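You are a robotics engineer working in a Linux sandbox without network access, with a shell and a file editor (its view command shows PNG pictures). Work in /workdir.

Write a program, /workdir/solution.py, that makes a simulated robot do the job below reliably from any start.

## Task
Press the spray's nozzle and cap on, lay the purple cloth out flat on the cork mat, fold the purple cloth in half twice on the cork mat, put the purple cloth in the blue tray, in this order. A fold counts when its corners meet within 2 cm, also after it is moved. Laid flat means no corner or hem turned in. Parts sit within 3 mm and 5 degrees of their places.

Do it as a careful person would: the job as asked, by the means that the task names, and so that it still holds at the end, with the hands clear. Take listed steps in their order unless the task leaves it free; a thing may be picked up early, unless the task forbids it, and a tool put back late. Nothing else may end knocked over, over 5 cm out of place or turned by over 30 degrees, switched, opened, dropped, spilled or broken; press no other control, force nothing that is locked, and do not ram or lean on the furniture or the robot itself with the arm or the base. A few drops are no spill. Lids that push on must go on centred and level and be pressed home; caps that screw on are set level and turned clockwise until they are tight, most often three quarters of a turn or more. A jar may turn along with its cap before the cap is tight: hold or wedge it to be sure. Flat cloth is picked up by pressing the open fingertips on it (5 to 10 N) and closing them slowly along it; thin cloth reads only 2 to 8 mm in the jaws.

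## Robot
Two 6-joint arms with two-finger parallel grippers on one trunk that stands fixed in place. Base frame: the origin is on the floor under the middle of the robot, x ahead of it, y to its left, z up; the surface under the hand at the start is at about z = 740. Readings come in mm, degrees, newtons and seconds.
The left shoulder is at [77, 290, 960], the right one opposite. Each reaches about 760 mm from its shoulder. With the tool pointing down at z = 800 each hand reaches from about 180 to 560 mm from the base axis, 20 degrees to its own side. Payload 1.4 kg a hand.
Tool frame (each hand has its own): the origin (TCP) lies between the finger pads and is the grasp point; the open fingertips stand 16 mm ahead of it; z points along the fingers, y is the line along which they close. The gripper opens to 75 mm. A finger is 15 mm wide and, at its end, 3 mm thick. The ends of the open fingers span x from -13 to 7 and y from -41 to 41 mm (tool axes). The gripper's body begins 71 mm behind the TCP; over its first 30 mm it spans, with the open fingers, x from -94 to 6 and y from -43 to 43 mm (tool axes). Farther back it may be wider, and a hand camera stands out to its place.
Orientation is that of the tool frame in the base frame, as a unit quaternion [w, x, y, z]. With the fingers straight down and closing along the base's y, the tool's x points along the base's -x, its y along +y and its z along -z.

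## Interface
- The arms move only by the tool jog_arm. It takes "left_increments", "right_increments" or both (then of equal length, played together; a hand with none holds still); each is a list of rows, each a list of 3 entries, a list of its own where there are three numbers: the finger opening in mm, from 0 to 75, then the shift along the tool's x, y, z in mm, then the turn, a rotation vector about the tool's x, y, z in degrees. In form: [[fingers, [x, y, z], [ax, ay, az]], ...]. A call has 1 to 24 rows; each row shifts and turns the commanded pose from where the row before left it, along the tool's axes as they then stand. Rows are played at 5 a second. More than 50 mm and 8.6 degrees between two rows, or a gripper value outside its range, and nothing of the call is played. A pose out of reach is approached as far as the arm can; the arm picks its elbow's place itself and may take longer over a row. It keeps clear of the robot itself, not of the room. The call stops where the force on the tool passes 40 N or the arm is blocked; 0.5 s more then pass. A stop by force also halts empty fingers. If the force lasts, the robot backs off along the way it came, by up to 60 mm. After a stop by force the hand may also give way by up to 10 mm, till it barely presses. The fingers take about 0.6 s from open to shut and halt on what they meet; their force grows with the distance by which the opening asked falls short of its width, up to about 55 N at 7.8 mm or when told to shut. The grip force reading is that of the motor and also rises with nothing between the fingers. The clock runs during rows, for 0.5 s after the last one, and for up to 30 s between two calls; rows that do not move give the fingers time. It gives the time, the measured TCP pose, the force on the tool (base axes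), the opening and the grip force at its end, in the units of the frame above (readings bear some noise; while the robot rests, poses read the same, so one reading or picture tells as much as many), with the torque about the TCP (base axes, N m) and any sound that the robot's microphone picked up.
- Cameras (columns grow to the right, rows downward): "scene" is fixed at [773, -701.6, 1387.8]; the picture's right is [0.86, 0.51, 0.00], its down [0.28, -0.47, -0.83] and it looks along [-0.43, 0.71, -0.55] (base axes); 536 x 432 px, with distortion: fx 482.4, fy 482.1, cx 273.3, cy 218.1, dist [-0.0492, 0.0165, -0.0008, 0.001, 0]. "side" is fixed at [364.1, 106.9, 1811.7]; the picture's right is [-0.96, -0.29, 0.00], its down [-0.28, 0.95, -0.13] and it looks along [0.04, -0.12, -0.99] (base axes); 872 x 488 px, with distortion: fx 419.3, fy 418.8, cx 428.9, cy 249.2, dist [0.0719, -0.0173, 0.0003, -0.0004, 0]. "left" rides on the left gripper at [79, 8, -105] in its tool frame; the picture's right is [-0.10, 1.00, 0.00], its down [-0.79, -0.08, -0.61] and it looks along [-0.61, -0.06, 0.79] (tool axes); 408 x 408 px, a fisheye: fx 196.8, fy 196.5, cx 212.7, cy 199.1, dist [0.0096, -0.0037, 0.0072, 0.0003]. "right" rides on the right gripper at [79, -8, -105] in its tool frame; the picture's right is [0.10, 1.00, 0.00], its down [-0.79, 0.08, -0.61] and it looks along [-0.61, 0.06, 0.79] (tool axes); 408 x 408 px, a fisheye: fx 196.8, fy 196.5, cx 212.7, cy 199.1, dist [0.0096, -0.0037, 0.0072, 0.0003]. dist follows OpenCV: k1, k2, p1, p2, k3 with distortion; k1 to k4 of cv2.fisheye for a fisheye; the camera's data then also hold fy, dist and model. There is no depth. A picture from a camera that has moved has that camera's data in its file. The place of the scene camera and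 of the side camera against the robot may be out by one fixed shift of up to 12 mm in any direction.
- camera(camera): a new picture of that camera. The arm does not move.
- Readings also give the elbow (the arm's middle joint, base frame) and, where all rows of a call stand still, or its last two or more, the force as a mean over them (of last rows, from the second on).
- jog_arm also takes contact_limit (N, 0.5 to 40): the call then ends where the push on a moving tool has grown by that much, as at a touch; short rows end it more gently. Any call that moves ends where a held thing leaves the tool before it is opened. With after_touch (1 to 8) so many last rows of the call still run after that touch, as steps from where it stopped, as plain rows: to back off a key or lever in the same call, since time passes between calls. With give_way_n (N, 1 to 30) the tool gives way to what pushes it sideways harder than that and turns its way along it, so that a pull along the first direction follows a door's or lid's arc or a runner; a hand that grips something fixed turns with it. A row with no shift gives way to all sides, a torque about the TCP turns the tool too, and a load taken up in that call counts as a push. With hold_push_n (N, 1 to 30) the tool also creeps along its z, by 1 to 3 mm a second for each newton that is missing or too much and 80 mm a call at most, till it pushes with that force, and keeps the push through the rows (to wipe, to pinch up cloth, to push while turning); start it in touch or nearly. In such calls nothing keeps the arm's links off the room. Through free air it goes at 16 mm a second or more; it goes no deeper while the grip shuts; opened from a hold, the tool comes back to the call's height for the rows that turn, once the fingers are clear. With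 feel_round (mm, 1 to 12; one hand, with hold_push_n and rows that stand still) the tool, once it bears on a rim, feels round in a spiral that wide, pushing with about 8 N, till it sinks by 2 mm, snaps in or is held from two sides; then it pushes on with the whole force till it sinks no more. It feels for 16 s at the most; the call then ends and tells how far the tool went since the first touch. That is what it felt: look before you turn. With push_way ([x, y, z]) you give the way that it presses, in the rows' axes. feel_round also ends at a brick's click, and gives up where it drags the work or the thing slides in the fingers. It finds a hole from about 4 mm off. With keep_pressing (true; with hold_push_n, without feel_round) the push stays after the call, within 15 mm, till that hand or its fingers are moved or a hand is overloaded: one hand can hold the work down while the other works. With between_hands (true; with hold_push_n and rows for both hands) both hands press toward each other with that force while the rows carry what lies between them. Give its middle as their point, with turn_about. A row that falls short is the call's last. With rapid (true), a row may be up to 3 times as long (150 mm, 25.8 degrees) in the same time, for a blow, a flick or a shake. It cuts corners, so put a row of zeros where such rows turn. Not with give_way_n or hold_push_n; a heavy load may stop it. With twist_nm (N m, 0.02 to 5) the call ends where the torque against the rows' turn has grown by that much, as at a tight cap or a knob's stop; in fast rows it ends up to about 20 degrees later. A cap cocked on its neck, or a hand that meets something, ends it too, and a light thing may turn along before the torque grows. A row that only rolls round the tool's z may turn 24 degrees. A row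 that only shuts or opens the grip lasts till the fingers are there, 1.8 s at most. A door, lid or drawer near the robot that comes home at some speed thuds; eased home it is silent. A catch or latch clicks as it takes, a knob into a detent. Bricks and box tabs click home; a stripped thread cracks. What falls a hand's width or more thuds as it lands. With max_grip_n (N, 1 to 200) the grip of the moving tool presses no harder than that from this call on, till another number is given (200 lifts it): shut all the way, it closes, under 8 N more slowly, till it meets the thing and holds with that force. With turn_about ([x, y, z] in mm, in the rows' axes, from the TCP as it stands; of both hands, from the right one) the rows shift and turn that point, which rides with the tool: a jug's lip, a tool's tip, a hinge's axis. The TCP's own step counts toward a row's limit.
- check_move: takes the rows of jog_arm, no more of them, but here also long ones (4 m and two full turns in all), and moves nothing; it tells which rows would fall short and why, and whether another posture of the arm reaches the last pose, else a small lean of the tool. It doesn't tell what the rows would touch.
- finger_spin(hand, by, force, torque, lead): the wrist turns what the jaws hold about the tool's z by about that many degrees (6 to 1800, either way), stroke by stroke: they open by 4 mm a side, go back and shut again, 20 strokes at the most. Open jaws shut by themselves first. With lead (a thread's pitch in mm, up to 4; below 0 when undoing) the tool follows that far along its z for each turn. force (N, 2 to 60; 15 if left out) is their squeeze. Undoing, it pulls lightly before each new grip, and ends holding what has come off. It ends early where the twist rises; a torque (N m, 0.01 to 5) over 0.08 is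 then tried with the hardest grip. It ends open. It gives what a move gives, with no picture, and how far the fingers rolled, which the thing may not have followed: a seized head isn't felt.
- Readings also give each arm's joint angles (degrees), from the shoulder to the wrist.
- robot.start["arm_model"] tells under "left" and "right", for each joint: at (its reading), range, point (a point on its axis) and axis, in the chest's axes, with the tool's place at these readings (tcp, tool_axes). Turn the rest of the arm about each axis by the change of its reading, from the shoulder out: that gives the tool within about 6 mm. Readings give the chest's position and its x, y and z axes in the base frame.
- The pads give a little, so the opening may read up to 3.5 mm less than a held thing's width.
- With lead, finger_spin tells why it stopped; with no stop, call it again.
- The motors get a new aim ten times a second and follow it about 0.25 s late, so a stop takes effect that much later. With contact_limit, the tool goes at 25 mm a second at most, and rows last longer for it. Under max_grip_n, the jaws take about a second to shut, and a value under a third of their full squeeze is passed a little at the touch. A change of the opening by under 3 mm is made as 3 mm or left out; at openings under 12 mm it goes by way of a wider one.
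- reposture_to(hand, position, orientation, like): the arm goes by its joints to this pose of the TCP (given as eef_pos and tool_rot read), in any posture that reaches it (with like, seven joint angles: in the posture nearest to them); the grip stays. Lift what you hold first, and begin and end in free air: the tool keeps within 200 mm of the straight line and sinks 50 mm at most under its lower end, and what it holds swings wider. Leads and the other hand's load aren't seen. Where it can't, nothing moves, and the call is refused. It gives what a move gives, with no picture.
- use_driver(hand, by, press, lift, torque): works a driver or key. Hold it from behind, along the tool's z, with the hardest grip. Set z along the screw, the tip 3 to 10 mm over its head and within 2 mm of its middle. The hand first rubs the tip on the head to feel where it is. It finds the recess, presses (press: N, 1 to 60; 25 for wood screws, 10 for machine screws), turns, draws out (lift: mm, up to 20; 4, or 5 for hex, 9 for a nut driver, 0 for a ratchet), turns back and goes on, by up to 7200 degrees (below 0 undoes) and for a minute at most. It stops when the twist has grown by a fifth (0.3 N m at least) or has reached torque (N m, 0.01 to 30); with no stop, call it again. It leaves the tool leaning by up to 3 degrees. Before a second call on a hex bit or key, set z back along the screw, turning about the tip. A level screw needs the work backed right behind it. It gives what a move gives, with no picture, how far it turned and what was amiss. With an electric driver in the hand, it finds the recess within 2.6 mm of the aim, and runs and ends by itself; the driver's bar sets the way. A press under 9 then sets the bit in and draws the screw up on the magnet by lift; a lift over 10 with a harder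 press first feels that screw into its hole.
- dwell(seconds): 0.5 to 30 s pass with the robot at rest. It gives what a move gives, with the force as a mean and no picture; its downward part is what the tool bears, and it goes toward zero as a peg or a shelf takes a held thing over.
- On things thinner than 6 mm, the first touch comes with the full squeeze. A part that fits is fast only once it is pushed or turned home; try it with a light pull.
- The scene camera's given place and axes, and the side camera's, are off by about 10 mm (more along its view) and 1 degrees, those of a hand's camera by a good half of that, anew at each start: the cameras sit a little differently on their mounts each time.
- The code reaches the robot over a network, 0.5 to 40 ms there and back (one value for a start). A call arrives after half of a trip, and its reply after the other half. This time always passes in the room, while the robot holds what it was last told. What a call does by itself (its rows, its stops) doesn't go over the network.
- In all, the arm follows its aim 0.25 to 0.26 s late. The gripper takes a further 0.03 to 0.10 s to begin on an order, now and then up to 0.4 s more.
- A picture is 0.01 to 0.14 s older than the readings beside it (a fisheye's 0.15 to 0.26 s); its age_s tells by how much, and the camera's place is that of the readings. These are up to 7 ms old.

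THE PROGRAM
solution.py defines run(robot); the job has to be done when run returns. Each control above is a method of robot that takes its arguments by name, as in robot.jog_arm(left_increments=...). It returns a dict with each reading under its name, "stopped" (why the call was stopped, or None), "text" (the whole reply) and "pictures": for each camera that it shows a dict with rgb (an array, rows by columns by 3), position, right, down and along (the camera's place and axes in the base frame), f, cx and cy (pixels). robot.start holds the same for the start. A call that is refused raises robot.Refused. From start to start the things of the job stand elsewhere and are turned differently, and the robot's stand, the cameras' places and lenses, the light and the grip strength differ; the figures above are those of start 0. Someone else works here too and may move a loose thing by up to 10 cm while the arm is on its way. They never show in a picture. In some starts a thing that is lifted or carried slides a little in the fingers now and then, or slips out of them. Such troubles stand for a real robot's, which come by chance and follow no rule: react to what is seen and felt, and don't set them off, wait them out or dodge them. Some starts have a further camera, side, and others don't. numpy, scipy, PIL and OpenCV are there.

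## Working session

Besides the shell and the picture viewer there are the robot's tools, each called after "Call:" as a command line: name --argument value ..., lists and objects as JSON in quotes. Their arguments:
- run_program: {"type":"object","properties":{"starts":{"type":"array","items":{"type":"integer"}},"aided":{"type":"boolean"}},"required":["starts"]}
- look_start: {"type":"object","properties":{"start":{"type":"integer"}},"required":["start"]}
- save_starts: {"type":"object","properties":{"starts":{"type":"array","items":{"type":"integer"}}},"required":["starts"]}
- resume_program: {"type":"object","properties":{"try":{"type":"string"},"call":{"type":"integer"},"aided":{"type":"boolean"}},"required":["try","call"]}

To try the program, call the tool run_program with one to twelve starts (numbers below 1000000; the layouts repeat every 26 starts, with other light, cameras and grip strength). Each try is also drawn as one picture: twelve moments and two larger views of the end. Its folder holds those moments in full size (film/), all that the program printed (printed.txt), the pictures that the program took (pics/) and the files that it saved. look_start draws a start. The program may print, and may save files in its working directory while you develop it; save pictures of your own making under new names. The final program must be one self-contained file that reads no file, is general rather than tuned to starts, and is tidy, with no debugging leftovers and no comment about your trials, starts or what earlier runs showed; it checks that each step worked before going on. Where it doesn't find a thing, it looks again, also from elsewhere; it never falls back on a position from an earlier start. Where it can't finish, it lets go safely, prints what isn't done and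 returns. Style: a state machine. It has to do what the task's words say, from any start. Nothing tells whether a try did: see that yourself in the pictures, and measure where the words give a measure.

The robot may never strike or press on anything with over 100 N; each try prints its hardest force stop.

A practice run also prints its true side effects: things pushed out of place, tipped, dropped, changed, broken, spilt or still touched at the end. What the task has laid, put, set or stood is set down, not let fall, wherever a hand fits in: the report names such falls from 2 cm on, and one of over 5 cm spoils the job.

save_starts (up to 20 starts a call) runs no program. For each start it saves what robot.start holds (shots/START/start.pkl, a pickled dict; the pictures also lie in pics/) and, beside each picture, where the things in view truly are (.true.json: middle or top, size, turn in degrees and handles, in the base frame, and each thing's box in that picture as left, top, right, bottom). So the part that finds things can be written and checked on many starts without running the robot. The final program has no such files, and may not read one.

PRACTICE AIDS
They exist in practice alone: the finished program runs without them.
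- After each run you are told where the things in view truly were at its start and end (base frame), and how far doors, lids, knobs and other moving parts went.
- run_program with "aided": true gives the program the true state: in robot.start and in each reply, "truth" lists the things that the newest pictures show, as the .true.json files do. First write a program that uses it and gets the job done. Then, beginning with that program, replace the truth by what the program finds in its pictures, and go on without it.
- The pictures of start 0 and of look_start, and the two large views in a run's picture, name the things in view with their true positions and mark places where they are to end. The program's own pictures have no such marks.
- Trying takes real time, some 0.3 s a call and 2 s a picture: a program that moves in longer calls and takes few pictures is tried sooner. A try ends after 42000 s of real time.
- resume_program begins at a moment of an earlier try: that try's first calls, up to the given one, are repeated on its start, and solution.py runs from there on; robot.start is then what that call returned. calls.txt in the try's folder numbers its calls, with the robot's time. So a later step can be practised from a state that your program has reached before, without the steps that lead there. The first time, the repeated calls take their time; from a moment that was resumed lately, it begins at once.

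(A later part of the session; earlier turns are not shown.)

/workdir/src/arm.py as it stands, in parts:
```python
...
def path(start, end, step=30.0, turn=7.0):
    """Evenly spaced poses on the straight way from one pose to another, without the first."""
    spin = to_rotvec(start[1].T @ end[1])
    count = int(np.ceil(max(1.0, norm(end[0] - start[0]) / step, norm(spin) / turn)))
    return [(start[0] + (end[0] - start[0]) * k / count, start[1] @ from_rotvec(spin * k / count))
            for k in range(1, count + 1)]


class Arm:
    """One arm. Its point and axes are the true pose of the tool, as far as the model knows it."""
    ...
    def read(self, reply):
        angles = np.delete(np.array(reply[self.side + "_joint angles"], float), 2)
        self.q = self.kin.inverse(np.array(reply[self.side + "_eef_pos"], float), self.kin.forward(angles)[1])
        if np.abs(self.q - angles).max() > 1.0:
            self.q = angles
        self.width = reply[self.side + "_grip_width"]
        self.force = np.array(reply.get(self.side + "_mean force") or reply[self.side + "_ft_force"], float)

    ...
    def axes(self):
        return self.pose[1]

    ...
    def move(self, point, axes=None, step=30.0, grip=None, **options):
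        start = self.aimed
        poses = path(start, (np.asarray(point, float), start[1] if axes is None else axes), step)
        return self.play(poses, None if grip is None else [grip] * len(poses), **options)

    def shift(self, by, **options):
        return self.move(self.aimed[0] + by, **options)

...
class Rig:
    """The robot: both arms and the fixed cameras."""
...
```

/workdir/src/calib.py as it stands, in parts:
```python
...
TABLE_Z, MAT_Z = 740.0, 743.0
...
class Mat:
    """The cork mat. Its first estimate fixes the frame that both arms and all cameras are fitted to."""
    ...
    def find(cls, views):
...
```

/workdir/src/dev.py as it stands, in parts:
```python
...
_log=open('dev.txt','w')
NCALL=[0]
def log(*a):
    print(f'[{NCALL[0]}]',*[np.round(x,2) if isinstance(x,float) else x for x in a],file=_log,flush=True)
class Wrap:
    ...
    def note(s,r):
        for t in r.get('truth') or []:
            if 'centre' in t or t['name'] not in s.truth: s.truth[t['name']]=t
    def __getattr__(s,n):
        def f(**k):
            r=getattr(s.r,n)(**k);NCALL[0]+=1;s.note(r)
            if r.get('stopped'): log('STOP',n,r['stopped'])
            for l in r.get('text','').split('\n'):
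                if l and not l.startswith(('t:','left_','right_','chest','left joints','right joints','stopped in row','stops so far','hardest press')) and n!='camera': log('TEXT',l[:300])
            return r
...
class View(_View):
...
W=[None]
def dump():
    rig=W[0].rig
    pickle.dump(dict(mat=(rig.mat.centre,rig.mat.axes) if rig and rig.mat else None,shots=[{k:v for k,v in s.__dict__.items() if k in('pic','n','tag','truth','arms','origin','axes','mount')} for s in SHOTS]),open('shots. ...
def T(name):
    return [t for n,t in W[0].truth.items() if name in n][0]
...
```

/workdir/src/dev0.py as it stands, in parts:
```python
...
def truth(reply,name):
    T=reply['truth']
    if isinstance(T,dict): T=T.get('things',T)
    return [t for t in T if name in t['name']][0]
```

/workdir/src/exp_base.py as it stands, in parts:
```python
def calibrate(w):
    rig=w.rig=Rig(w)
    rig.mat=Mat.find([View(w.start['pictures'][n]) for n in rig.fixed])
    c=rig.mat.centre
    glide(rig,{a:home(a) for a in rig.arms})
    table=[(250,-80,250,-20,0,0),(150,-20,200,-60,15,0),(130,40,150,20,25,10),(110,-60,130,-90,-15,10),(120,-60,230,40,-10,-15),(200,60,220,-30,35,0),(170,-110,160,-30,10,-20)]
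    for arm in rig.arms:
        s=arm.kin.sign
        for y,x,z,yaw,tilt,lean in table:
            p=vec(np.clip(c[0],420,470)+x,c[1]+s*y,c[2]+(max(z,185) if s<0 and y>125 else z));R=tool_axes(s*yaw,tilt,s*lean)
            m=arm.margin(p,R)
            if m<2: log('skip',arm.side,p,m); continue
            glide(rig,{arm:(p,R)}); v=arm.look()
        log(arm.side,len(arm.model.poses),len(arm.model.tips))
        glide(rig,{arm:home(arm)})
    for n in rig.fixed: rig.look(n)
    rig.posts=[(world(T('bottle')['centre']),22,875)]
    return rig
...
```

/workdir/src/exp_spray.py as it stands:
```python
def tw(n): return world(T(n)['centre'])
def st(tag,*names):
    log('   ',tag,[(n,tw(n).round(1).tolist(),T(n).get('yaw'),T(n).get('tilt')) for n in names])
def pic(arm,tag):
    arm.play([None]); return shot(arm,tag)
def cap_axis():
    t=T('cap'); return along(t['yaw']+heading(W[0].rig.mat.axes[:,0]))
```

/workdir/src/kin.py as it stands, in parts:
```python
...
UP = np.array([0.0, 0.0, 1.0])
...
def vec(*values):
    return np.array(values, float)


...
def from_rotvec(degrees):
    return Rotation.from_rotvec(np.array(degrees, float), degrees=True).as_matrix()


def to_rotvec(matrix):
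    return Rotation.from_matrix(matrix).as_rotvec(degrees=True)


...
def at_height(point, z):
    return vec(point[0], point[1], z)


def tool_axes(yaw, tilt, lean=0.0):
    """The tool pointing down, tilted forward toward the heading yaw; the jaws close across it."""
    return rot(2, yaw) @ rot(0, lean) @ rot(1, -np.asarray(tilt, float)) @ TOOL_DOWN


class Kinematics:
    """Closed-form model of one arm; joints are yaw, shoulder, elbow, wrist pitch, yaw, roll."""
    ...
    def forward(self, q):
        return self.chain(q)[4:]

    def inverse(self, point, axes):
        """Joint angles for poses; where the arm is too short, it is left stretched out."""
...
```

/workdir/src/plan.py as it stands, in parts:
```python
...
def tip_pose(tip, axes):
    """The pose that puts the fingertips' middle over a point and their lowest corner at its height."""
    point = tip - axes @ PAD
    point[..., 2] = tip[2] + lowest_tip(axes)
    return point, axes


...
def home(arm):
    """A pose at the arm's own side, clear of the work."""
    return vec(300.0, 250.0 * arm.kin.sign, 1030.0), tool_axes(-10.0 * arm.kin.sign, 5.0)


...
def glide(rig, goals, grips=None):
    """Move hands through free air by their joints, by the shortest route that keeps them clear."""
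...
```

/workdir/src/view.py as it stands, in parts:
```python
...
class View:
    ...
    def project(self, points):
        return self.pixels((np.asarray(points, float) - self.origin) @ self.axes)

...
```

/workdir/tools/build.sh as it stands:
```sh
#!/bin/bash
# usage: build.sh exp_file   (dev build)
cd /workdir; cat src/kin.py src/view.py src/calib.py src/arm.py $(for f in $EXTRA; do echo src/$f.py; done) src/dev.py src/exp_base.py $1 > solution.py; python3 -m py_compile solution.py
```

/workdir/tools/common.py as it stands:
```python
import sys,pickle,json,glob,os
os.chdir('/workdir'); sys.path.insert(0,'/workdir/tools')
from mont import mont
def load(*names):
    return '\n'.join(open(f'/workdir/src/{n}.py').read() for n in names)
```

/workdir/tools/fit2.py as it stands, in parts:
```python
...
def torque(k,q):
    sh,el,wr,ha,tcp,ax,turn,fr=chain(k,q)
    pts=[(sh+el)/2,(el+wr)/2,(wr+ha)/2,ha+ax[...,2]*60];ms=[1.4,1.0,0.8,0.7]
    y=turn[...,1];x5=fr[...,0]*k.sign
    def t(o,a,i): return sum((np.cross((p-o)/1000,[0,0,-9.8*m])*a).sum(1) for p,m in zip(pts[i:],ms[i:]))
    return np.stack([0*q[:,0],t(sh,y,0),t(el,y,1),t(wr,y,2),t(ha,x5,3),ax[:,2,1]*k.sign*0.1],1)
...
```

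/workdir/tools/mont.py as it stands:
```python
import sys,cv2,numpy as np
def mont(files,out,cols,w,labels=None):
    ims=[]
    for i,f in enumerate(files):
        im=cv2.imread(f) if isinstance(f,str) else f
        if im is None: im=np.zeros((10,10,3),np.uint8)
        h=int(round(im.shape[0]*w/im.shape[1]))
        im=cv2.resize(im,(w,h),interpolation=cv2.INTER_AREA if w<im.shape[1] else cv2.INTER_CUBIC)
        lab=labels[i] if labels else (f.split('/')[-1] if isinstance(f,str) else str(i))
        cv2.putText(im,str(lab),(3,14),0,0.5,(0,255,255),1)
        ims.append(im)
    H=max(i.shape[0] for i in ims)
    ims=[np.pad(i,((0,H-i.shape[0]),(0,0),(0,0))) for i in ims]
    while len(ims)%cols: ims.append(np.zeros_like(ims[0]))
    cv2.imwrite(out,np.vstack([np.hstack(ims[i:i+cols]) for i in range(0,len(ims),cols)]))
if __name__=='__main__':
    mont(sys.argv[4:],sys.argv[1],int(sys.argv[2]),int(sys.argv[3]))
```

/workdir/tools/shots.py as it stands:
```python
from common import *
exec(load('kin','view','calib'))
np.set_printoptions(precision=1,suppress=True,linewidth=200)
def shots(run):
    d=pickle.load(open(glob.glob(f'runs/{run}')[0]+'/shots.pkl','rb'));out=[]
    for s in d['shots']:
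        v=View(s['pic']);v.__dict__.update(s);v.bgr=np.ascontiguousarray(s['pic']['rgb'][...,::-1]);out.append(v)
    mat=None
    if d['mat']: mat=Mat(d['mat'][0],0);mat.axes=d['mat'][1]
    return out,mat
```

View /workdir/view/a.png

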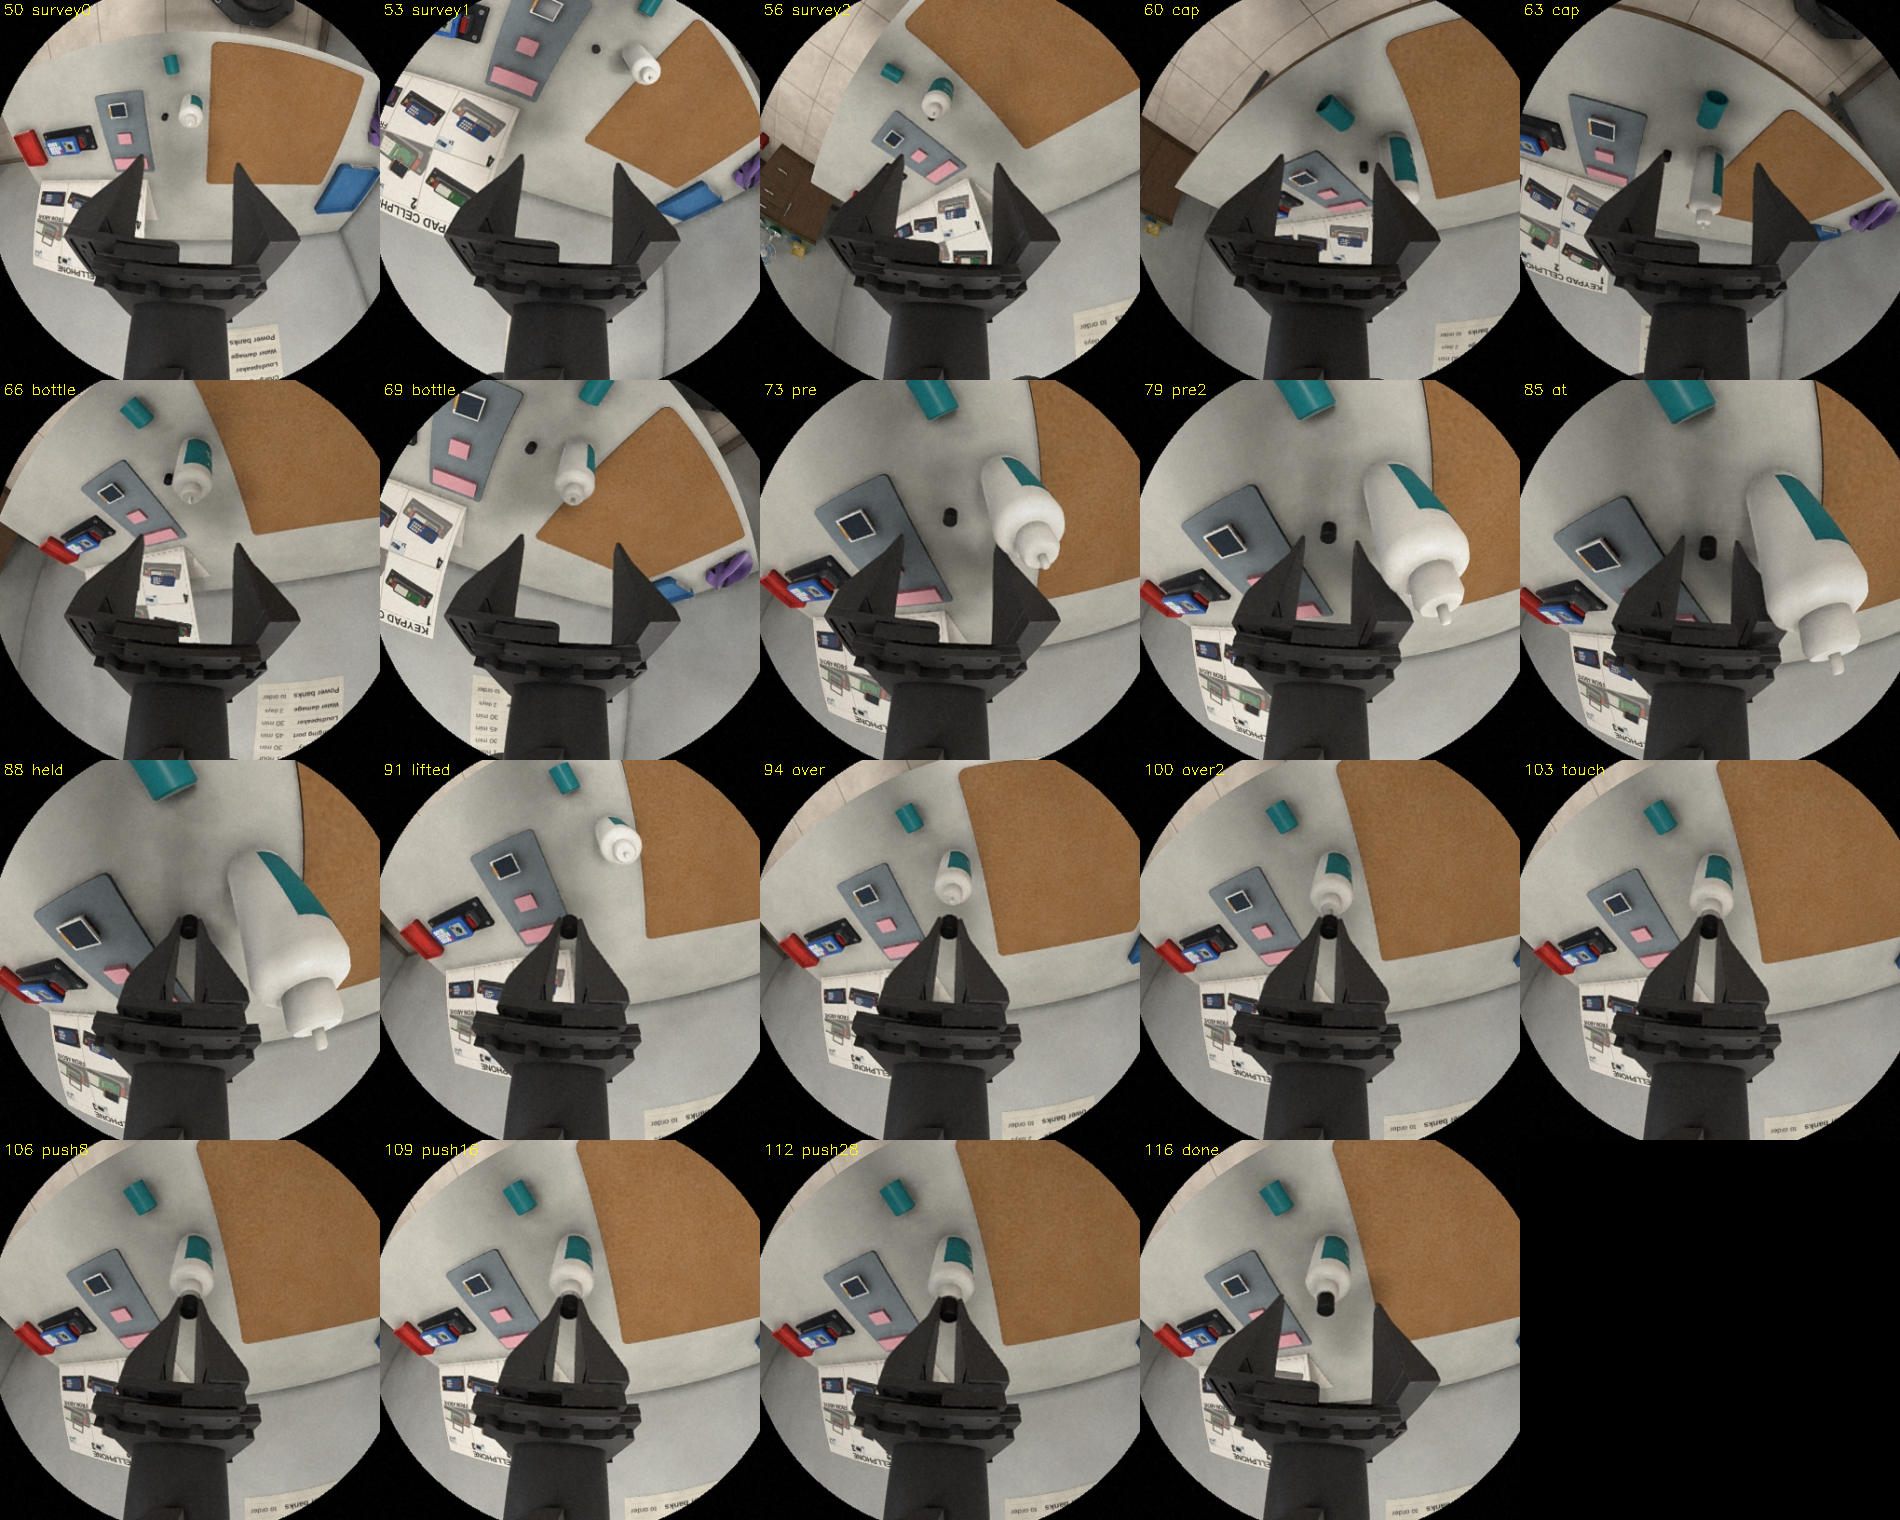

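```bash
cd /workdir
python3 - <<'E'
import re
s=open('/workdir/src/dev.py').read()
s=s.replace("r=getattr(s.r,n)(**k);NCALL[0]+=1;s.note(r)","r=getattr(s.r,n)(**k);NCALL[0]+=1;s.note(r)\n            if n!='camera': CALLS.append((NCALL[0],n,k,{a:b for a,b in r.items() if a not in('pictures','truth','text')}))")
s=s.replace("NCALL=[0]\n","NCALL=[0];CALLS=[]\n")
s=s.replace("    rig=W[0].rig\n    pickle.dump(dict(mat","    rig=W[0].rig\n    pickle.dump(({a:b for a,b in W[0].start.items() if a not in('pictures','truth','text')},CALLS),open('calls.pkl','wb'))\n    pickle.dump(dict(mat")
open('/workdir/src/dev.py','w').write(s)
E
cat > /tmp/e.py <<'E'
def experiment(w,rig,extra):
    Arm.resync=lambda s,lost: None
    rig=w.rig=Rig(w); L,R=rig.arms
    rig.mat=Mat.find([View(w.start['pictures'][n]) for n in rig.fixed]); c=rig.mat.centre
    rng=np.random.default_rng(0)
    glide(rig,{L:home(L),R:home(R)})
    for p,yaw,tilt in ((vec(420,-170,0),20,10),(vec(560,-150,0),15,35),(vec(430,-120,0),70,30)):
        p=vec(p[0],c[1]-110,MAT_Z); A=tool_axes(yaw,tilt)
        glide(rig,{R:tip_pose(p+UP*100,A)},grips={R:[0]})
        log('walk',p)
        for k in range(3):
            for d in (1,1,1,2,2,3,-1,-1,-1,-2,-2,-3):
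                R.shift(np.eye(3)[k]*d)
        R.move(*tip_pose(p+UP*25,A))
        log('press')
        for k in range(40):
            R.shift(UP*-3)
            if R.force[2]>22: break
        log(R.force,k)
        for k in range(6): R.shift(UP*6)
        R.shift(UP*60)
E
cat src/exp_spray.py /tmp/e.py > /tmp/e2.py; EXTRA="plan clothsee" tools/build.sh /tmp/e2.py
```

```text
(no output)
```

Call:
run_program --starts '[0,2,31]' --aided true

```text
start 0: the program ran to its end; ended at 137 s after 175 calls; force stops 0; side effects: none; picture: runs/017_start0/film.png
truly, at the start (base frame, mm): screen spray bottle middle [486.0, -245.0, 797.0], turned -74.0 degrees; black spray nozzle middle [389.0, -268.0, 748.0], turned 77.0 degrees; teal spray cap middle [341.0, -250.0, 753.0], turned 71.0 degrees; purple cloth middle [371.0, 322.0, 759.0], its own corners [[451.0, 321.0, 743.0], [423.0, 248.0, 741.0], [302.0, 335.0, 741.0], [381.0, 419.0, 741.0]], 24% lying open; cork mat top [438.0, -20.0, 743.0], turned -90.0 degrees; blue tray top [633.0, 310.0, 744.0], turned -90.0 degrees; new display middle [391.0, -406.0, 755.0], turned -90.0 degrees; cracked display middle [458.0, -557.0, 775.0], turned -90.0 degrees; blue keypad cover middle [458.0, -583.0, 777.0], turned -90.0 degrees; small parts board middle [463.0, -406.0, 746.0], turned -90.0 degrees; red scrap tray middle [463.0, -751.0, 752.0], turned -90.0 degrees
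truly, at the end (base frame, mm): screen spray bottle middle [486.0, -245.0, 797.0], turned -74.0 degrees; black spray nozzle middle [389.0, -268.0, 748.0], turned 77.0 degrees; teal spray cap middle [341.0, -250.0, 753.0], turned 71.0 degrees; purple cloth middle [371.0, 322.0, 759.0], its own corners [[451.0, 321.0, 743.0], [423.0, 248.0, 741.0], [302.0, 335.0, 741.0], [381.0, 419.0, 741.0]], 24% lying open; cork mat top [438.0, -20.0, 743.0], turned -90.0 degrees; blue tray top [633.0, 310.0, 744.0], turned -90.0 degrees; new display middle [391.0, -406.0, 755.0], turned -90.0 degrees; small parts board middle [463.0, -406.0, 746.0], turned -90.0 degrees; cracked display middle [458.0, -557.0, 775.0], turned -90.0 degrees; blue tray middle [633.0, 310.0, 755.0], turned -90.0 degrees

start 2: the program ran to its end; ended at 133 s after 170 calls; force stops 0; side effects: none; picture: runs/017_start2/film.png
truly, at the start (base frame, mm): screen spray bottle middle [296.0, -282.0, 797.0], turned -51.0 degrees; black spray nozzle middle [410.0, -270.0, 748.0], turned 41.0 degrees; teal spray cap middle [606.0, -227.0, 753.0], turned -101.0 degrees; purple cloth middle [356.0, 263.0, 757.0], its own corners [[438.0, 274.0, 742.0], [401.0, 203.0, 741.0], [280.0, 263.0, 741.0], [301.0, 387.0, 741.0]], 32% lying open; cork mat top [388.0, -20.0, 743.0], turned -90.0 degrees; blue tray top [583.0, 310.0, 744.0], turned -90.0 degrees; new display middle [341.0, -406.0, 755.0], turned -90.0 degrees; cracked display middle [408.0, -557.0, 775.0], turned -90.0 degrees; blue keypad cover middle [408.0, -583.0, 777.0], turned -90.0 degrees; small parts board middle [413.0, -406.0, 746.0], turned -90.0 degrees; blue tray middle [583.0, 310.0, 755.0], turned -90.0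 degrees; red scrap tray middle [413.0, -751.0, 752.0], turned -90.0 degrees; keypad cellphone leaflet middle [647.0, -583.0, 873.0], turned -90.0 degrees
truly, at the end (base frame, mm): screen spray bottle middle [296.0, -282.0, 797.0], turned -51.0 degrees; black spray nozzle middle [410.0, -270.0, 748.0], turned 41.0 degrees; teal spray cap middle [606.0, -227.0, 753.0], turned -101.0 degrees; purple cloth middle [356.0, 263.0, 757.0], its own corners [[438.0, 274.0, 742.0], [401.0, 203.0, 741.0], [280.0, 263.0, 741.0], [301.0, 387.0, 741.0]], 32% lying open; cork mat top [388.0, -20.0, 743.0], turned -90.0 degrees; blue tray top [583.0, 310.0, 744.0], turned -90.0 degrees; small parts board middle [413.0, -406.0, 746.0], turned -90.0 degrees; new display middle [341.0, -406.0, 755.0], turned -90.0 degrees; blue tray middle [583.0, 310.0, 755.0], turned -90.0 degrees; cracked display middle [408.0, -557.0, 775.0], turned -90.0 degrees

start 31: the program ran to its end; ended at 138 s after 181 calls; force stops 0; side effects: none; picture: runs/017_start31/film.png
truly, at the start (base frame, mm): screen spray bottle middle [431.0, -272.0, 797.0], turned 127.0 degrees; black spray nozzle middle [368.0, -245.0, 748.0], turned -67.0 degrees; teal spray cap middle [328.0, -317.0, 753.0], turned 93.0 degrees; purple cloth middle [437.0, 316.0, 762.0], its own corners [[512.0, 361.0, 742.0], [512.0, 274.0, 741.0], [378.0, 270.0, 741.0], [401.0, 403.0, 741.0]], 26% lying open; cork mat top [488.0, -20.0, 743.0], turned -90.0 degrees; blue tray top [683.0, 310.0, 744.0], turned -90.0 degrees; new display middle [441.0, -406.0, 755.0], turned -90.0 degrees; cracked display middle [508.0, -557.0, 775.0], turned -90.0 degrees; blue keypad cover middle [508.0, -583.0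, 777.0], turned -90.0 degrees; small parts board middle [513.0, -406.0, 746.0], turned -90.0 degrees
truly, at the end (base frame, mm): screen spray bottle middle [431.0, -272.0, 797.0], turned 127.0 degrees; black spray nozzle middle [368.0, -245.0, 748.0], turned -67.0 degrees; teal spray cap middle [328.0, -317.0, 753.0], turned 93.0 degrees; purple cloth middle [437.0, 316.0, 762.0], its own corners [[512.0, 361.0, 742.0], [512.0, 274.0, 741.0], [378.0, 270.0, 741.0], [401.0, 403.0, 741.0]], 26% lying open; cork mat top [488.0, -20.0, 743.0], turned -90.0 degrees; blue tray top [683.0, 310.0, 744.0], turned -90.0 degrees; new display middle [441.0, -406.0, 755.0], turned -90.0 degrees; small parts board middle [513.0, -406.0, 746.0], turned -90.0 degrees; cracked display middle [508.0, -557.0, 775.0], turned -90.0 degrees; blue keypad cover middle [508.0, -583.0, 777.0], turned -90.0 degrees
```

```bash
cd /workdir && cat > tools/joints.py <<'E'
from common import *
exec(load('kin'))
np.set_printoptions(precision=2,suppress=True,linewidth=200)
def jac(K,q):
    p,A=K.forward(q); J=[]
    for d in np.eye(6)*1e-3:
        p2,A2=K.forward(q+d); J.append(np.r_[(p2-p)/1000/np.radians(1e-3),to_rotvec(A2@A.T)/1e-3])
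    return np.array(J).T
def data(run,side='right'):
    st,calls=pickle.load(open(f'runs/{run}/calls.pkl','rb'))
    K=Kinematics(st['arm_model'][side],st['chest position'])
    def rq(r):
        a=np.delete(np.array(r[side+'_joint angles'],float),2)
        return K.inverse(np.array(r[side+'_eef_pos']),K.forward(a)[1])
    p,A=K.forward(rq(st)); out=[]
    for n,name,k,r in calls:
        for g,s,t in k.get(side+'_increments',[]):
            p=p+A@np.array(s);A=A@from_rotvec(t)
        q=rq(r); w=np.r_[r[side+'_ft_force'],r[side+'_moment']]
        out.append((n,K.inverse(p,A),q,jac(K,q).T@w,p,K.forward(q)[0],w))
    return K,[np.array(x) for x in zip(*out)]
if __name__=='__main__':
    K,(n,qc,q,tau,pc,p,w)=data(sys.argv[1])
    for i in range(int(sys.argv[2]),int(sys.argv[3])): print(n[i],'cmd',(pc[i]-pc[int(sys.argv[2])]).round(1),'miss',(p-pc)[i].round(1),'dq',(q-qc)[i],'tau',tau[i],w[i,:3].round(1))
E
python3 tools/joints.py 017_start0 1 60
```

```text
2 cmd [0. 0. 0.] miss [-3.9 -0.8  1. ] dq [ 0.03 -0.31  0.27  0.67 -0.34 -0.24] tau [ 0.1   0.25  0.43  0.25 -0.05 -0.02] [-1.  -0.3 -0.4]
3 cmd [ 1. -0. -0.] miss [-2.4  0.   0.9] dq [ 0.04 -0.14  0.02  0.54 -0.32 -0.13] tau [-0.42  0.06  0.44  0.39  0.17 -0.04] [-0.9 -1.6  0.3]
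4 cmd [ 1.9 -0.  -0. ] miss [-1.4  1.   1.1] dq [ 0.14 -0.05 -0.18  0.44 -0.22 -0.12] tau [-0.14  0.04  0.53  0.48  0.05 -0.03] [-1.6 -1.2  0.4]
5 cmd [ 2.9 -0.1 -0. ] miss [-0.3  1.   0.9] dq [ 0.07  0.08 -0.34  0.37 -0.21 -0.19] tau [ 0.21  0.07  0.59  0.53 -0.13  0.  ] [-2.1 -0.5  0.4]
6 cmd [ 4.9 -0.1 -0. ] miss [-0.   1.3  0.8] dq [ 0.05 -0.03 -0.14  0.07 -0.28 -0.02] tau [ 0.13  0.02  0.51  0.46 -0.06 -0.  ] [-1.9 -0.6  0.4]
7 cmd [ 6.8 -0.1  0. ] miss [0.5 0.9 0.7] dq [-0.03 -0.06 -0.08 -0.07 -0.28  0.  ] tau [-0.02  0.5   1.05  0.69  0.02 -0.05] [-2.6 -1.4 -0.6]
8 cmd [ 9.8 -0.1  0. ] miss [1.  1.8 0.8] dq [ 0.04 -0.16  0.06 -0.41 -0.24  0.27] tau [ 0.1   0.25  0.6   0.42 -0.06  0.03] [-1.7 -0.5 -0.2]
9 cmd [ 8.8 -0.1  0. ] miss [1.7 1.5 0.8] dq [-0.03  0.03 -0.23 -0.21 -0.25  0.2 ] tau [ 0.06 -0.25 -0.17 -0.02 -0.05 -0.01] [0.  0.1 0.6]
10 cmd [ 7.7 -0.2 -0. ] miss [1.7 1.8 0.3] dq [ 0.01  0.18 -0.37 -0.14 -0.26  0.14] tau [-0.05 -0.01 -0.11 -0.11 -0.02  0.02] [ 0.4  0.1 -0.1]
11 cmd [ 6.7 -0.2 -0. ] miss [ 1.1  0.9 -1. ] dq [-0.08  0.24 -0.15 -0.23 -0.27  0.06] tau [ 0.22 -0.11 -0.17 -0.09 -0.13  0.05] [0.1 0.7 0.2]
12 cmd [ 4.6 -0.2 -0. ] miss [-0.5  0.2 -1.8] dq [-0.02  0.36 -0.15  0.14 -0.2  -0.08] tau [ 0.17 -0.09 -0.83 -0.74 -0.11  0.01] [ 2.5  1.6 -0.6]
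13 cmd [ 2.6 -0.2 -0. ] miss [-1.  -0.3 -2.4] dq [-0.05  0.53 -0.28  0.39 -0.2  -0.11] tau [ 0.1  -0.19 -0.56 -0.43 -0.03  0.03] [1.4 1.  0. ]
14 cmd [-0.4 -0.2 -0. ] miss [-1.7 -1.9 -1.9] dq [-0.2   0.38 -0.14  0.59 -0.24 -0.36] tau [-0.1  -0.24 -0.68 -0.49  0.02 -0.04] [2.  0.6 0.1]
15 cmd [-0.5  0.8 -0. ] miss [-1.8 -2.1 -1.7] dq [-0.22  0.23  0.04  0.44 -0.26 -0.38] tau [ 0.01 -0.11 -0.17 -0.06 -0.02 -0.  ] [0.4 0.2 0.3]
16 cmd [-0.5  1.8 -0. ] miss [-2.  -2.5 -1.7] dq [-0.25  0.16  0.16  0.39 -0.28 -0.51] tau [-0.07 -0.1  -0.01  0.04  0.03 -0.03] [-0.1 -0.3  0.3]
17 cmd [-0.6  2.8 -0. ] miss [-1.2 -1.1 -1. ] dq [-0.12  0.19 -0.07  0.37 -0.29 -0.57] tau [ 0.29  0.5   0.7   0.37 -0.09 -0.02] [-1.6 -0.1 -0.9]
18 cmd [-0.6  4.7 -0. ] miss [-0.8 -1.1  0. ] dq [-0.17 -0.08  0.14  0.13 -0.33 -0.62] tau [-0.05  0.32  0.64  0.41  0.03 -0.07] [-1.4 -1.  -0.4]
19 cmd [-0.6  6.7  0. ] miss [-0.9 -1.4  0.1] dq [-0.16 -0.25  0.38 -0.06 -0.28 -0.71] tau [-0.17  0.14  0.47  0.36  0.07 -0.05] [-1.1 -1.1  0. ]
20 cmd [-0.7  9.7  0. ] miss [-0.4 -1.1 -0.1] dq [-0.17 -0.21  0.36 -0.2  -0.33 -0.72] tau [ 0.04  0.14  0.55  0.43 -0.04 -0.03] [-1.6 -0.8  0.1]
21 cmd [-0.7  8.7  0. ] miss [-0.2 -0.4  0.1] dq [-0.11 -0.21  0.31 -0.25 -0.32 -0.56] tau [ 0.29 -0.05  0.2   0.23 -0.11  0.01] [-1.1  0.2  0.4]
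22 cmd [-0.7  7.7  0. ] miss [-0.   0.4  0.1] dq [-0.02 -0.11  0.15 -0.2  -0.3  -0.47] tau [-0.23  0.31  0.44  0.25  0.11 -0.01] [-0.6 -0.9 -0.5]
23 cmd [-0.8  6.7 -0. ] miss [0.6 0.  0.4] dq [-0.11  0.04 -0.16  0.06 -0.29 -0.36] tau [ 0.07 -0.42 -0.58 -0.32 -0.02  0.01] [1.  0.7 0.7]
24 cmd [-0.8  4.6 -0. ] miss [ 0.6  0.4 -0.5] dq [-0.08  0.22 -0.24  0.05 -0.23 -0.13] tau [ 0.06 -0.05 -0.36 -0.31 -0.06  0.01] [ 1.1  0.7 -0.2]
25 cmd [-0.8  2.6 -0. ] miss [ 0.2  0.3 -1.1] dq [-0.06  0.34 -0.28  0.17 -0.2   0.08] tau [-0.02 -0.04 -0.37 -0.34  0.01 -0.02] [ 1.2  0.5 -0.3]
26 cmd [-0.9 -0.4 -0.1] miss [-1.2 -0.5 -1.3] dq [-0.09  0.37 -0.27  0.51 -0.14  0.45] tau [ 0.09 -0.39 -0.65 -0.36 -0.04 -0.  ] [1.4 0.9 0.7]
27 cmd [-0.9 -0.4  0.9] miss [-1.2 -0.6 -2.3] dq [-0.1   0.34  0.02  0.15 -0.14  0.43] tau [-0.07 -0.08 -0.49 -0.4   0.03  0.04] [ 1.6  0.7 -0.2]
28 cmd [-0.9 -0.5  1.9] miss [-1.1 -0.4 -1.9] dq [-0.09  0.14  0.24 -0.08 -0.14  0.45] tau [-0.13 -0.45 -0.88 -0.58  0.01  0.05] [2.1 0.8 0.5]
29 cmd [-1.  -0.5  2.9] miss [-1.  -0.3 -2.6] dq [-0.08  0.22  0.29 -0.21 -0.14  0.45] tau [ 0.13  0.35  0.   -0.2  -0.07  0.03] [ 0.6  0.7 -1.1]
30 cmd [-1.  -0.5  4.9] miss [ 0.8  0.7 -2.5] dq [-0.07  0.28  0.16 -0.55 -0.14  0.47] tau [ 0.28  0.2  -0.01 -0.14 -0.11  0.06] [ 0.1  0.9 -0.7]
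31 cmd [-1.  -0.5  6.9] miss [ 0.4  0.8 -3.1] dq [-0.03  0.25  0.35 -0.72 -0.13  0.51] tau [-0.03  0.38  0.15 -0.09  0.03  0.01] [ 0.3  0.1 -1.1]
32 cmd [-1.  -0.6  9.9] miss [ 0.6  0.5 -3.2] dq [-0.08  0.23  0.4  -0.76 -0.14  0.46] tau [ 0.   -0.12 -0.21 -0.15 -0.01  0.01] [0.4 0.2 0.1]
33 cmd [-1.1 -0.6  8.9] miss [ 0.4  0.3 -1.8] dq [-0.1   0.08  0.3  -0.52 -0.14  0.44] tau [-0.07  0.13 -0.13 -0.22  0.01  0.  ] [ 0.8  0.2 -0.6]
34 cmd [-1.1 -0.6  7.9] miss [-0.3  0.9 -1.1] dq [ 0.02  0.06  0.18 -0.28 -0.14  0.46] tau [ 0.05 -0.4  -0.61 -0.34 -0.04  0.01] [1.2 0.7 0.7]
35 cmd [-1.2 -0.6  6.9] miss [-0.2  0.7 -0.3] dq [-0.   -0.01  0.1  -0.14 -0.14  0.44] tau [-0.21 -0.1  -0.43 -0.35  0.08 -0.  ] [ 1.5  0.2 -0.1]
36 cmd [-1.2 -0.6  4.9] miss [-1.9 -0.2  0.1] dq [-0.01 -0.08  0.12  0.3  -0.14  0.43] tau [-0.03 -0.21 -0.34 -0.18 -0.    0.  ] [0.8 0.3 0.4]
37 cmd [-1.3 -0.6  2.9] miss [-1.8 -0.3  0.7] dq [-0.03 -0.13  0.05  0.4  -0.15  0.41] tau [-0.13 -0.26 -0.41 -0.22  0.02  0.02] [1.  0.2 0.5]
38 cmd [-1.3 -0.6 -0.1] miss [-1.4  0.   2.2] dq [-0.02 -0.32 -0.02  0.45 -0.14  0.42] tau [ 0.16 -0.05 -0.02  0.03 -0.08  0.04] [-0.2  0.4  0.2]
39 cmd [ -0.3   0.3 -75.1] miss [-4.3 -1.7  1.7] dq [-0.05 -0.09 -0.28  1.59 -0.15  0.39] tau [ 0.11 -0.19 -0.03  0.06 -0.05  0.04] [-0.4  0.2  0.6]
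40 cmd [ -0.4   0.3 -78.1] miss [-1.1  0.2  1.7] dq [-0.01 -0.13 -0.24  0.67 -0.14  0.43] tau [-0.04 -0.19  0.02  0.14 -0.02  0.02] [-0.3 -0.2  0.8]
41 cmd [ -0.5   0.3 -81.2] miss [-0.9  0.1  1.8] dq [-0.04 -0.12 -0.25  0.67 -0.15  0.5 ] tau [-0.01 -0.21 -0.13  0.01 -0.   -0.01] [0.1 0.  0.6]
42 cmd [ -0.5   0.2 -84.2] miss [-1.6  0.   1.5] dq [-0.01 -0.21 -0.01  0.51 -0.14  0.53] tau [-0.04 -0.41 -0.05  0.16  0.01  0.01] [-0.5 -0.3  1.4]
43 cmd [ -0.6   0.2 -87.2] miss [-1.   0.1  2.4] dq [-0.05 -0.24 -0.21  0.73 -0.15  0.49] tau [ 0.04 -0.15  0.1   0.16 -0.01 -0.  ] [-0.6 -0.2  0.7]
44 cmd [ -0.6   0.2 -90.2] miss [-0.5  0.5  2.6] dq [-0.02 -0.09 -0.54  1.   -0.14  0.52] tau [ 0.01 -0.24 -0.25 -0.11 -0.01  0.05] [0.3 0.3 0.4]
45 cmd [ -0.7   0.2 -93.2] miss [-0.4  0.4  2.1] dq [-0.04 -0.1  -0.39  0.75 -0.15  0.5 ] tau [-0.1  -0.37 -0.35 -0.13  0.02 -0.01] [0.6 0.  0.7]
46 cmd [ -0.8   0.2 -96.2] miss [-0.8  0.3  1.9] dq [-0.03 -0.17 -0.22  0.63 -0.15  0.51] tau [ 0.13 -0.23 -0.13 -0.   -0.09  0.02] [-0.1  0.3  0.6]
47 cmd [ -0.8   0.2 -99.2] miss [-0.7  0.3  2.3] dq [-0.04 -0.21 -0.26  0.71 -0.15  0.5 ] tau [ 0.02  0.17  0.31  0.2  -0.01  0.03] [-0.7 -0.2  0. ]
48 cmd [  -0.9    0.2 -102.3] miss [-1.3 -0.1  2. ] dq [-0.05 -0.23 -0.12  0.67 -0.15  0.49] tau [-0.09 -1.42 -0.86 -0.06  0.03 -0.01] [0.5 0.  3.6]
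49 cmd [  -1.     0.2 -105.3] miss [-1.7  0.4  4.7] dq [ 0.05 -0.55 -0.28  1.25 -0.15  0.49] tau [-0.16 -3.69 -1.84  0.12  0.05 -0.02] [-0.1 -0.5  9.9]
50 cmd [  -1.     0.2 -108.3] miss [-1.8  0.   7.2] dq [ 0.   -0.85 -0.42  1.77 -0.16  0.44] tau [ 0.2  -5.01 -2.29  0.36 -0.15  0.04] [-1.2  0.  13.9]
51 cmd [  -1.1    0.1 -111.3] miss [-1.8 -0.2  9.2] dq [ 0.01 -1.01 -0.69  2.39 -0.06  0.45] tau [ 0.13 -7.23 -2.95  0.83 -0.12  0.02] [-2.6 -0.9 20.7]
52 cmd [  -1.1    0.1 -114.3] miss [-1.9 -0.2 11.9] dq [ 0.02 -1.41 -0.7   2.79 -0.05  0.46] tau [-0.   -8.98 -3.53  1.12 -0.11  0.01] [-3.5 -1.7 25.9]
53 cmd [  -1.1    0.1 -108.3] miss [-1.6 -0.1  6.6] dq [ 0.02 -0.71 -0.52  1.8  -0.05  0.46] tau [ 0.32 -6.83 -3.18  0.43 -0.19  0.05] [-1.5  0.2 18.8]
54 cmd [  -1.2    0.1 -102.3] miss [-1.3 -0.2  2. ] dq [-0.05 -0.21 -0.16  0.74 -0.15  0.49] tau [-0.15 -3.68 -2.54 -0.48  0.02  0.04] [2.  0.7 8.6]
55 cmd [ -1.2   0.  -96.3] miss [-0.5  0.4 -2.2] dq [-0.02  0.27  0.12 -0.33 -0.14  0.42] tau [-0.09 -0.01 -0.43 -0.35 -0.01  0.07] [ 1.4  0.6 -0.7]
56 cmd [ -1.2  -0.  -90.3] miss [-0.2  1.3 -2.9] dq [ 0.08  0.31  0.22 -0.69 -0.14  0.42] tau [ 0.09  0.31 -0.03 -0.18 -0.01 -0.03] [ 0.5  0.4 -1.2]
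57 cmd [ -1.2  -0.1 -84.3] miss [-0.2  0.5 -2.7] dq [-0.03  0.2   0.36 -0.73 -0.16  0.31] tau [-0.12  0.52  0.4   0.08  0.02  0.02] [-0.3 -0.4 -1.2]
58 cmd [ -1.2  -0.1 -78.3] miss [-0.6  0.3 -3.3] dq [-0.03  0.18  0.57 -0.91 -0.15  0.41] tau [-0.12 -0.04 -0.28 -0.24  0.03 -0.  ] [ 0.9  0.1 -0.4]
59 cmd [ -0.9  -0.3 -18.2] miss [ 3.1  1.2 -5. ] dq [-0.13  0.08  1.1  -2.34 -0.15  0.31] tau [-0.18  0.34  0.32  0.12  0.04  0.02] [-0.2 -0.5 -0.7]
60 cmd [134.5  -1.6   0.9] miss [-7.5 -1.7 -1.6] dq [-0.04 -0.53  0.66  1.31 -0.26  0.75] tau [-0.2  -0.04  0.44  0.4   0.02  0.02] [-1.7 -1.   0.5]
```

```bash
cd /workdir && python3 - <<'E'
import sys; sys.path.insert(0,'tools')
from joints import *
for run in ('017_start0','017_start2','017_start31'):
    K,(n,qc,q,tau,pc,p,w)=data(run)
    print(run)
    idx=np.flatnonzero((w[:,2]>2.5)&(np.r_[0,np.diff(pc[:,2])]<-2))
    groups=np.split(idx,np.flatnonzero(np.diff(idx)>2)+1)
    for g in groups:
        i0=g[0]-1
        if run=='017_start0' and g is not groups[0]:
            for i in [i0,*g]: print('   ',n[i],'cmd',(pc[i]-pc[i0]).round(1),'p',(p[i]-p[i0]).round(1),'dq',(q-qc)[i],'tau',tau[i],w[i])
        e=g[-1]; dq=(q-qc)[e]-(q-qc)[i0]
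        print(' dq',dq,'tau',tau[e],'K',(tau[e]/dq)[1:5],'move',(p[e]-p[i0]).round(1),'F',w[e], 'cmd',(pc[e]-pc[i0])[2].round(0))
E
```

```text
017_start0
 dq [ 0.06 -1.2  -0.44  2.09  0.09 -0.04] tau [-0.   -8.98 -3.53  1.12 -0.11  0.01] K [ 7.47  8.04  0.54 -1.19] move [-1.6 -0.6 -5.5] F [-3.5  -1.7  25.9   0.01  0.06 -0.02] cmd -15.0
    107 cmd [0. 0. 0.] p [0. 0. 0.] dq [ 0.06 -0.37  0.04  0.84  0.28  0.36] tau [-0.18 -0.76 -0.06  0.16  0.05  0.01] [-1.3  -0.8   2.2   0.01  0.05 -0.02]
    108 cmd [-0.1 -0.  -3. ] p [-0.3  0.1 -1. ] dq [ 0.08 -0.69  0.1   1.09  0.29  0.38] tau [-0.3  -3.19 -0.81  0.18  0.14 -0.06] [-3.8  -2.    8.2  -0.03  0.05  0.01]
    109 cmd [-0.1 -0.  -6.1] p [-0.4 -0.  -1.5] dq [ 0.07 -1.01 -0.02  1.62  0.29  0.37] tau [ 0.07 -4.83 -1.29  0.22  0.03 -0.02] [-5.9  -2.   12.3  -0.01  0.06  0.01]
    110 cmd [-0.2 -0.  -9.1] p [-0.1 -0.5 -2.3] dq [ 0.01 -1.25 -0.22  2.15  0.31  0.41] tau [-0.17 -7.51 -1.21  0.91  0.12 -0.03] [-12.    -4.6   20.4    0.02   0.09  -0.01]
    111 cmd [ -0.3  -0.  -12.2] p [-0.4 -0.2 -3.1] dq [ 0.04 -1.55 -0.3   2.62  0.27  0.35] tau [ 0.58 -9.67 -1.63  1.1  -0.07  0.02] [-15.7   -4.4   26.1    0.01   0.07  -0.02]
 dq [-0.01 -1.18 -0.35  1.78 -0.01 -0.01] tau [ 0.58 -9.67 -1.63  1.1  -0.07  0.02] K [ 8.19  4.71  0.62 11.08] move [-0.4 -0.2 -3.1] F [-15.7   -4.4   26.1    0.01   0.07  -0.02] cmd -12.0
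    165 cmd [0. 0. 0.] p [0. 0. 0.] dq [ 0.01 -0.59  0.39  0.32  0.22  0.63] tau [-0.31 -0.71 -0.75 -0.32  0.1  -0.07] [ 1.3  -0.3   1.3  -0.02  0.01  0.02]
    166 cmd [-0.1 -0.  -3. ] p [ 0.1 -0.3 -2.4] dq [-0.07 -0.63  0.26  0.62  0.09  0.44] tau [-0.32 -2.17 -0.53  0.28 -0.08  0.08] [-2.   -1.8   7.2  -0.05  0.06  0.  ]
    167 cmd [-0.1 -0.  -6.1] p [-0.6  0.5 -3. ] dq [-0.18 -0.96  0.17  1.13 -0.51  0.43] tau [-0.21 -3.85 -0.71  0.59 -0.37  0.16] [-4.6  -2.8  13.    0.    0.04  0.02]
    168 cmd [-0.2 -0.  -9.1] p [-0.9  0.7 -3.7] dq [-0.26 -1.34  0.19  1.47 -0.8   0.45] tau [-0.95 -7.13 -2.07  0.58 -0.39  0.17] [-5.6  -5.4  22.8  -0.05  0.11  0.05]
 dq [-0.28 -0.75 -0.21  1.15 -1.03 -0.18] tau [-0.95 -7.13 -2.07  0.58 -0.39  0.17] K [ 9.53 10.09  0.51  0.38] move [-0.9  0.7 -3.7] F [-5.6  -5.4  22.8  -0.05  0.11  0.05] cmd -9.0
017_start2
 dq [ 0.06 -1.24 -0.52  2.01  0.09 -0.04] tau [  0.09 -10.08  -5.13   0.33  -0.14  -0.  ] K [ 8.12  9.8   0.16 -1.46] move [-0.7 -0.1 -4.9] F [-0.2   0.1  27.   -0.07  0.15  0.02] cmd -15.0
 dq [ 0.09 -1.29 -0.36  1.78  0.1  -0.  ] tau [  0.22 -10.09  -3.6   -0.08   0.02   0.01] K [ 7.84 10.11 -0.05  0.19] move [-0.5  0.5 -5.1] F [-9.2  -2.9  24.2  -0.03  0.18 -0.02] cmd -15.0
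 dq [-0.12 -0.95 -0.25  1.47 -0.81 -0.02] tau [-1.17 -7.62 -3.09  0.09 -0.19  0.09] K [ 8.   12.21  0.06  0.23] move [-1.6  1.  -5.6] F [-3.4  -4.9  22.7  -0.15  0.09  0.02] cmd -12.0
017_start31
 dq [-0.03 -0.9  -0.67  1.93 -0.01 -0.03] tau [-0.3  -8.16 -3.22  0.99  0.07 -0.01] K [  9.03   4.81   0.51 -12.46] move [-0.3 -0.3 -3.9] F [-2.9  -2.   24.3  -0.01  0.04 -0.02] cmd -12.0
 dq [ 0.05 -1.23  0.27  0.92  0.03  0.04] tau [ 0.01 -7.99 -0.87  1.01  0.01  0.02] K [ 6.48 -3.26  1.1   0.39] move [-0.9  0.2 -4.5] F [-14.2   -4.2   22.8    0.03   0.03  -0.02] cmd -12.0
 dq [-0.29 -1.08 -0.19  1.43 -1.2   0.11] tau [-2.03 -8.06 -1.59  1.11 -0.14  0.18] K [7.47 8.48 0.77 0.11] move [-1.1  1.3 -1.8] F [-8.   -8.9  27.7  -0.03  0.03  0.06] cmd -9.0
```

```bash
cd /workdir && cat > /tmp/z.py <<'E'
import sys; sys.path.insert(0,'/workdir/tools')
from shots import *
ims=[];lab=[]
for run in ('016_start0','016_start1','016_start2','016_start13'):
    S,mat=shots(run); m0=np.array(S[-1].truth['cork mat']['top'])
    for s in S:
        if s.tag in('bottle','over','over2') or (s.tag=='at'):
            b=mat.centre+(np.array(s.truth['screen spray bottle']['centre'])-m0)@mat.axes.T
            u,v=s.project(at_height(b,825)).astype(int)
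            r=45 if s.tag!='at' else 110
            im=cv2.getRectSubPix(s.bgr,(2*r,2*r),(float(u),float(v)))
            ims.append(im[::-1,::-1].copy());lab.append(s.tag)
mont(ims,'view/a.png',5,360,lab)
E
python3 /tmp/z.py
```

```text
(no output)
```

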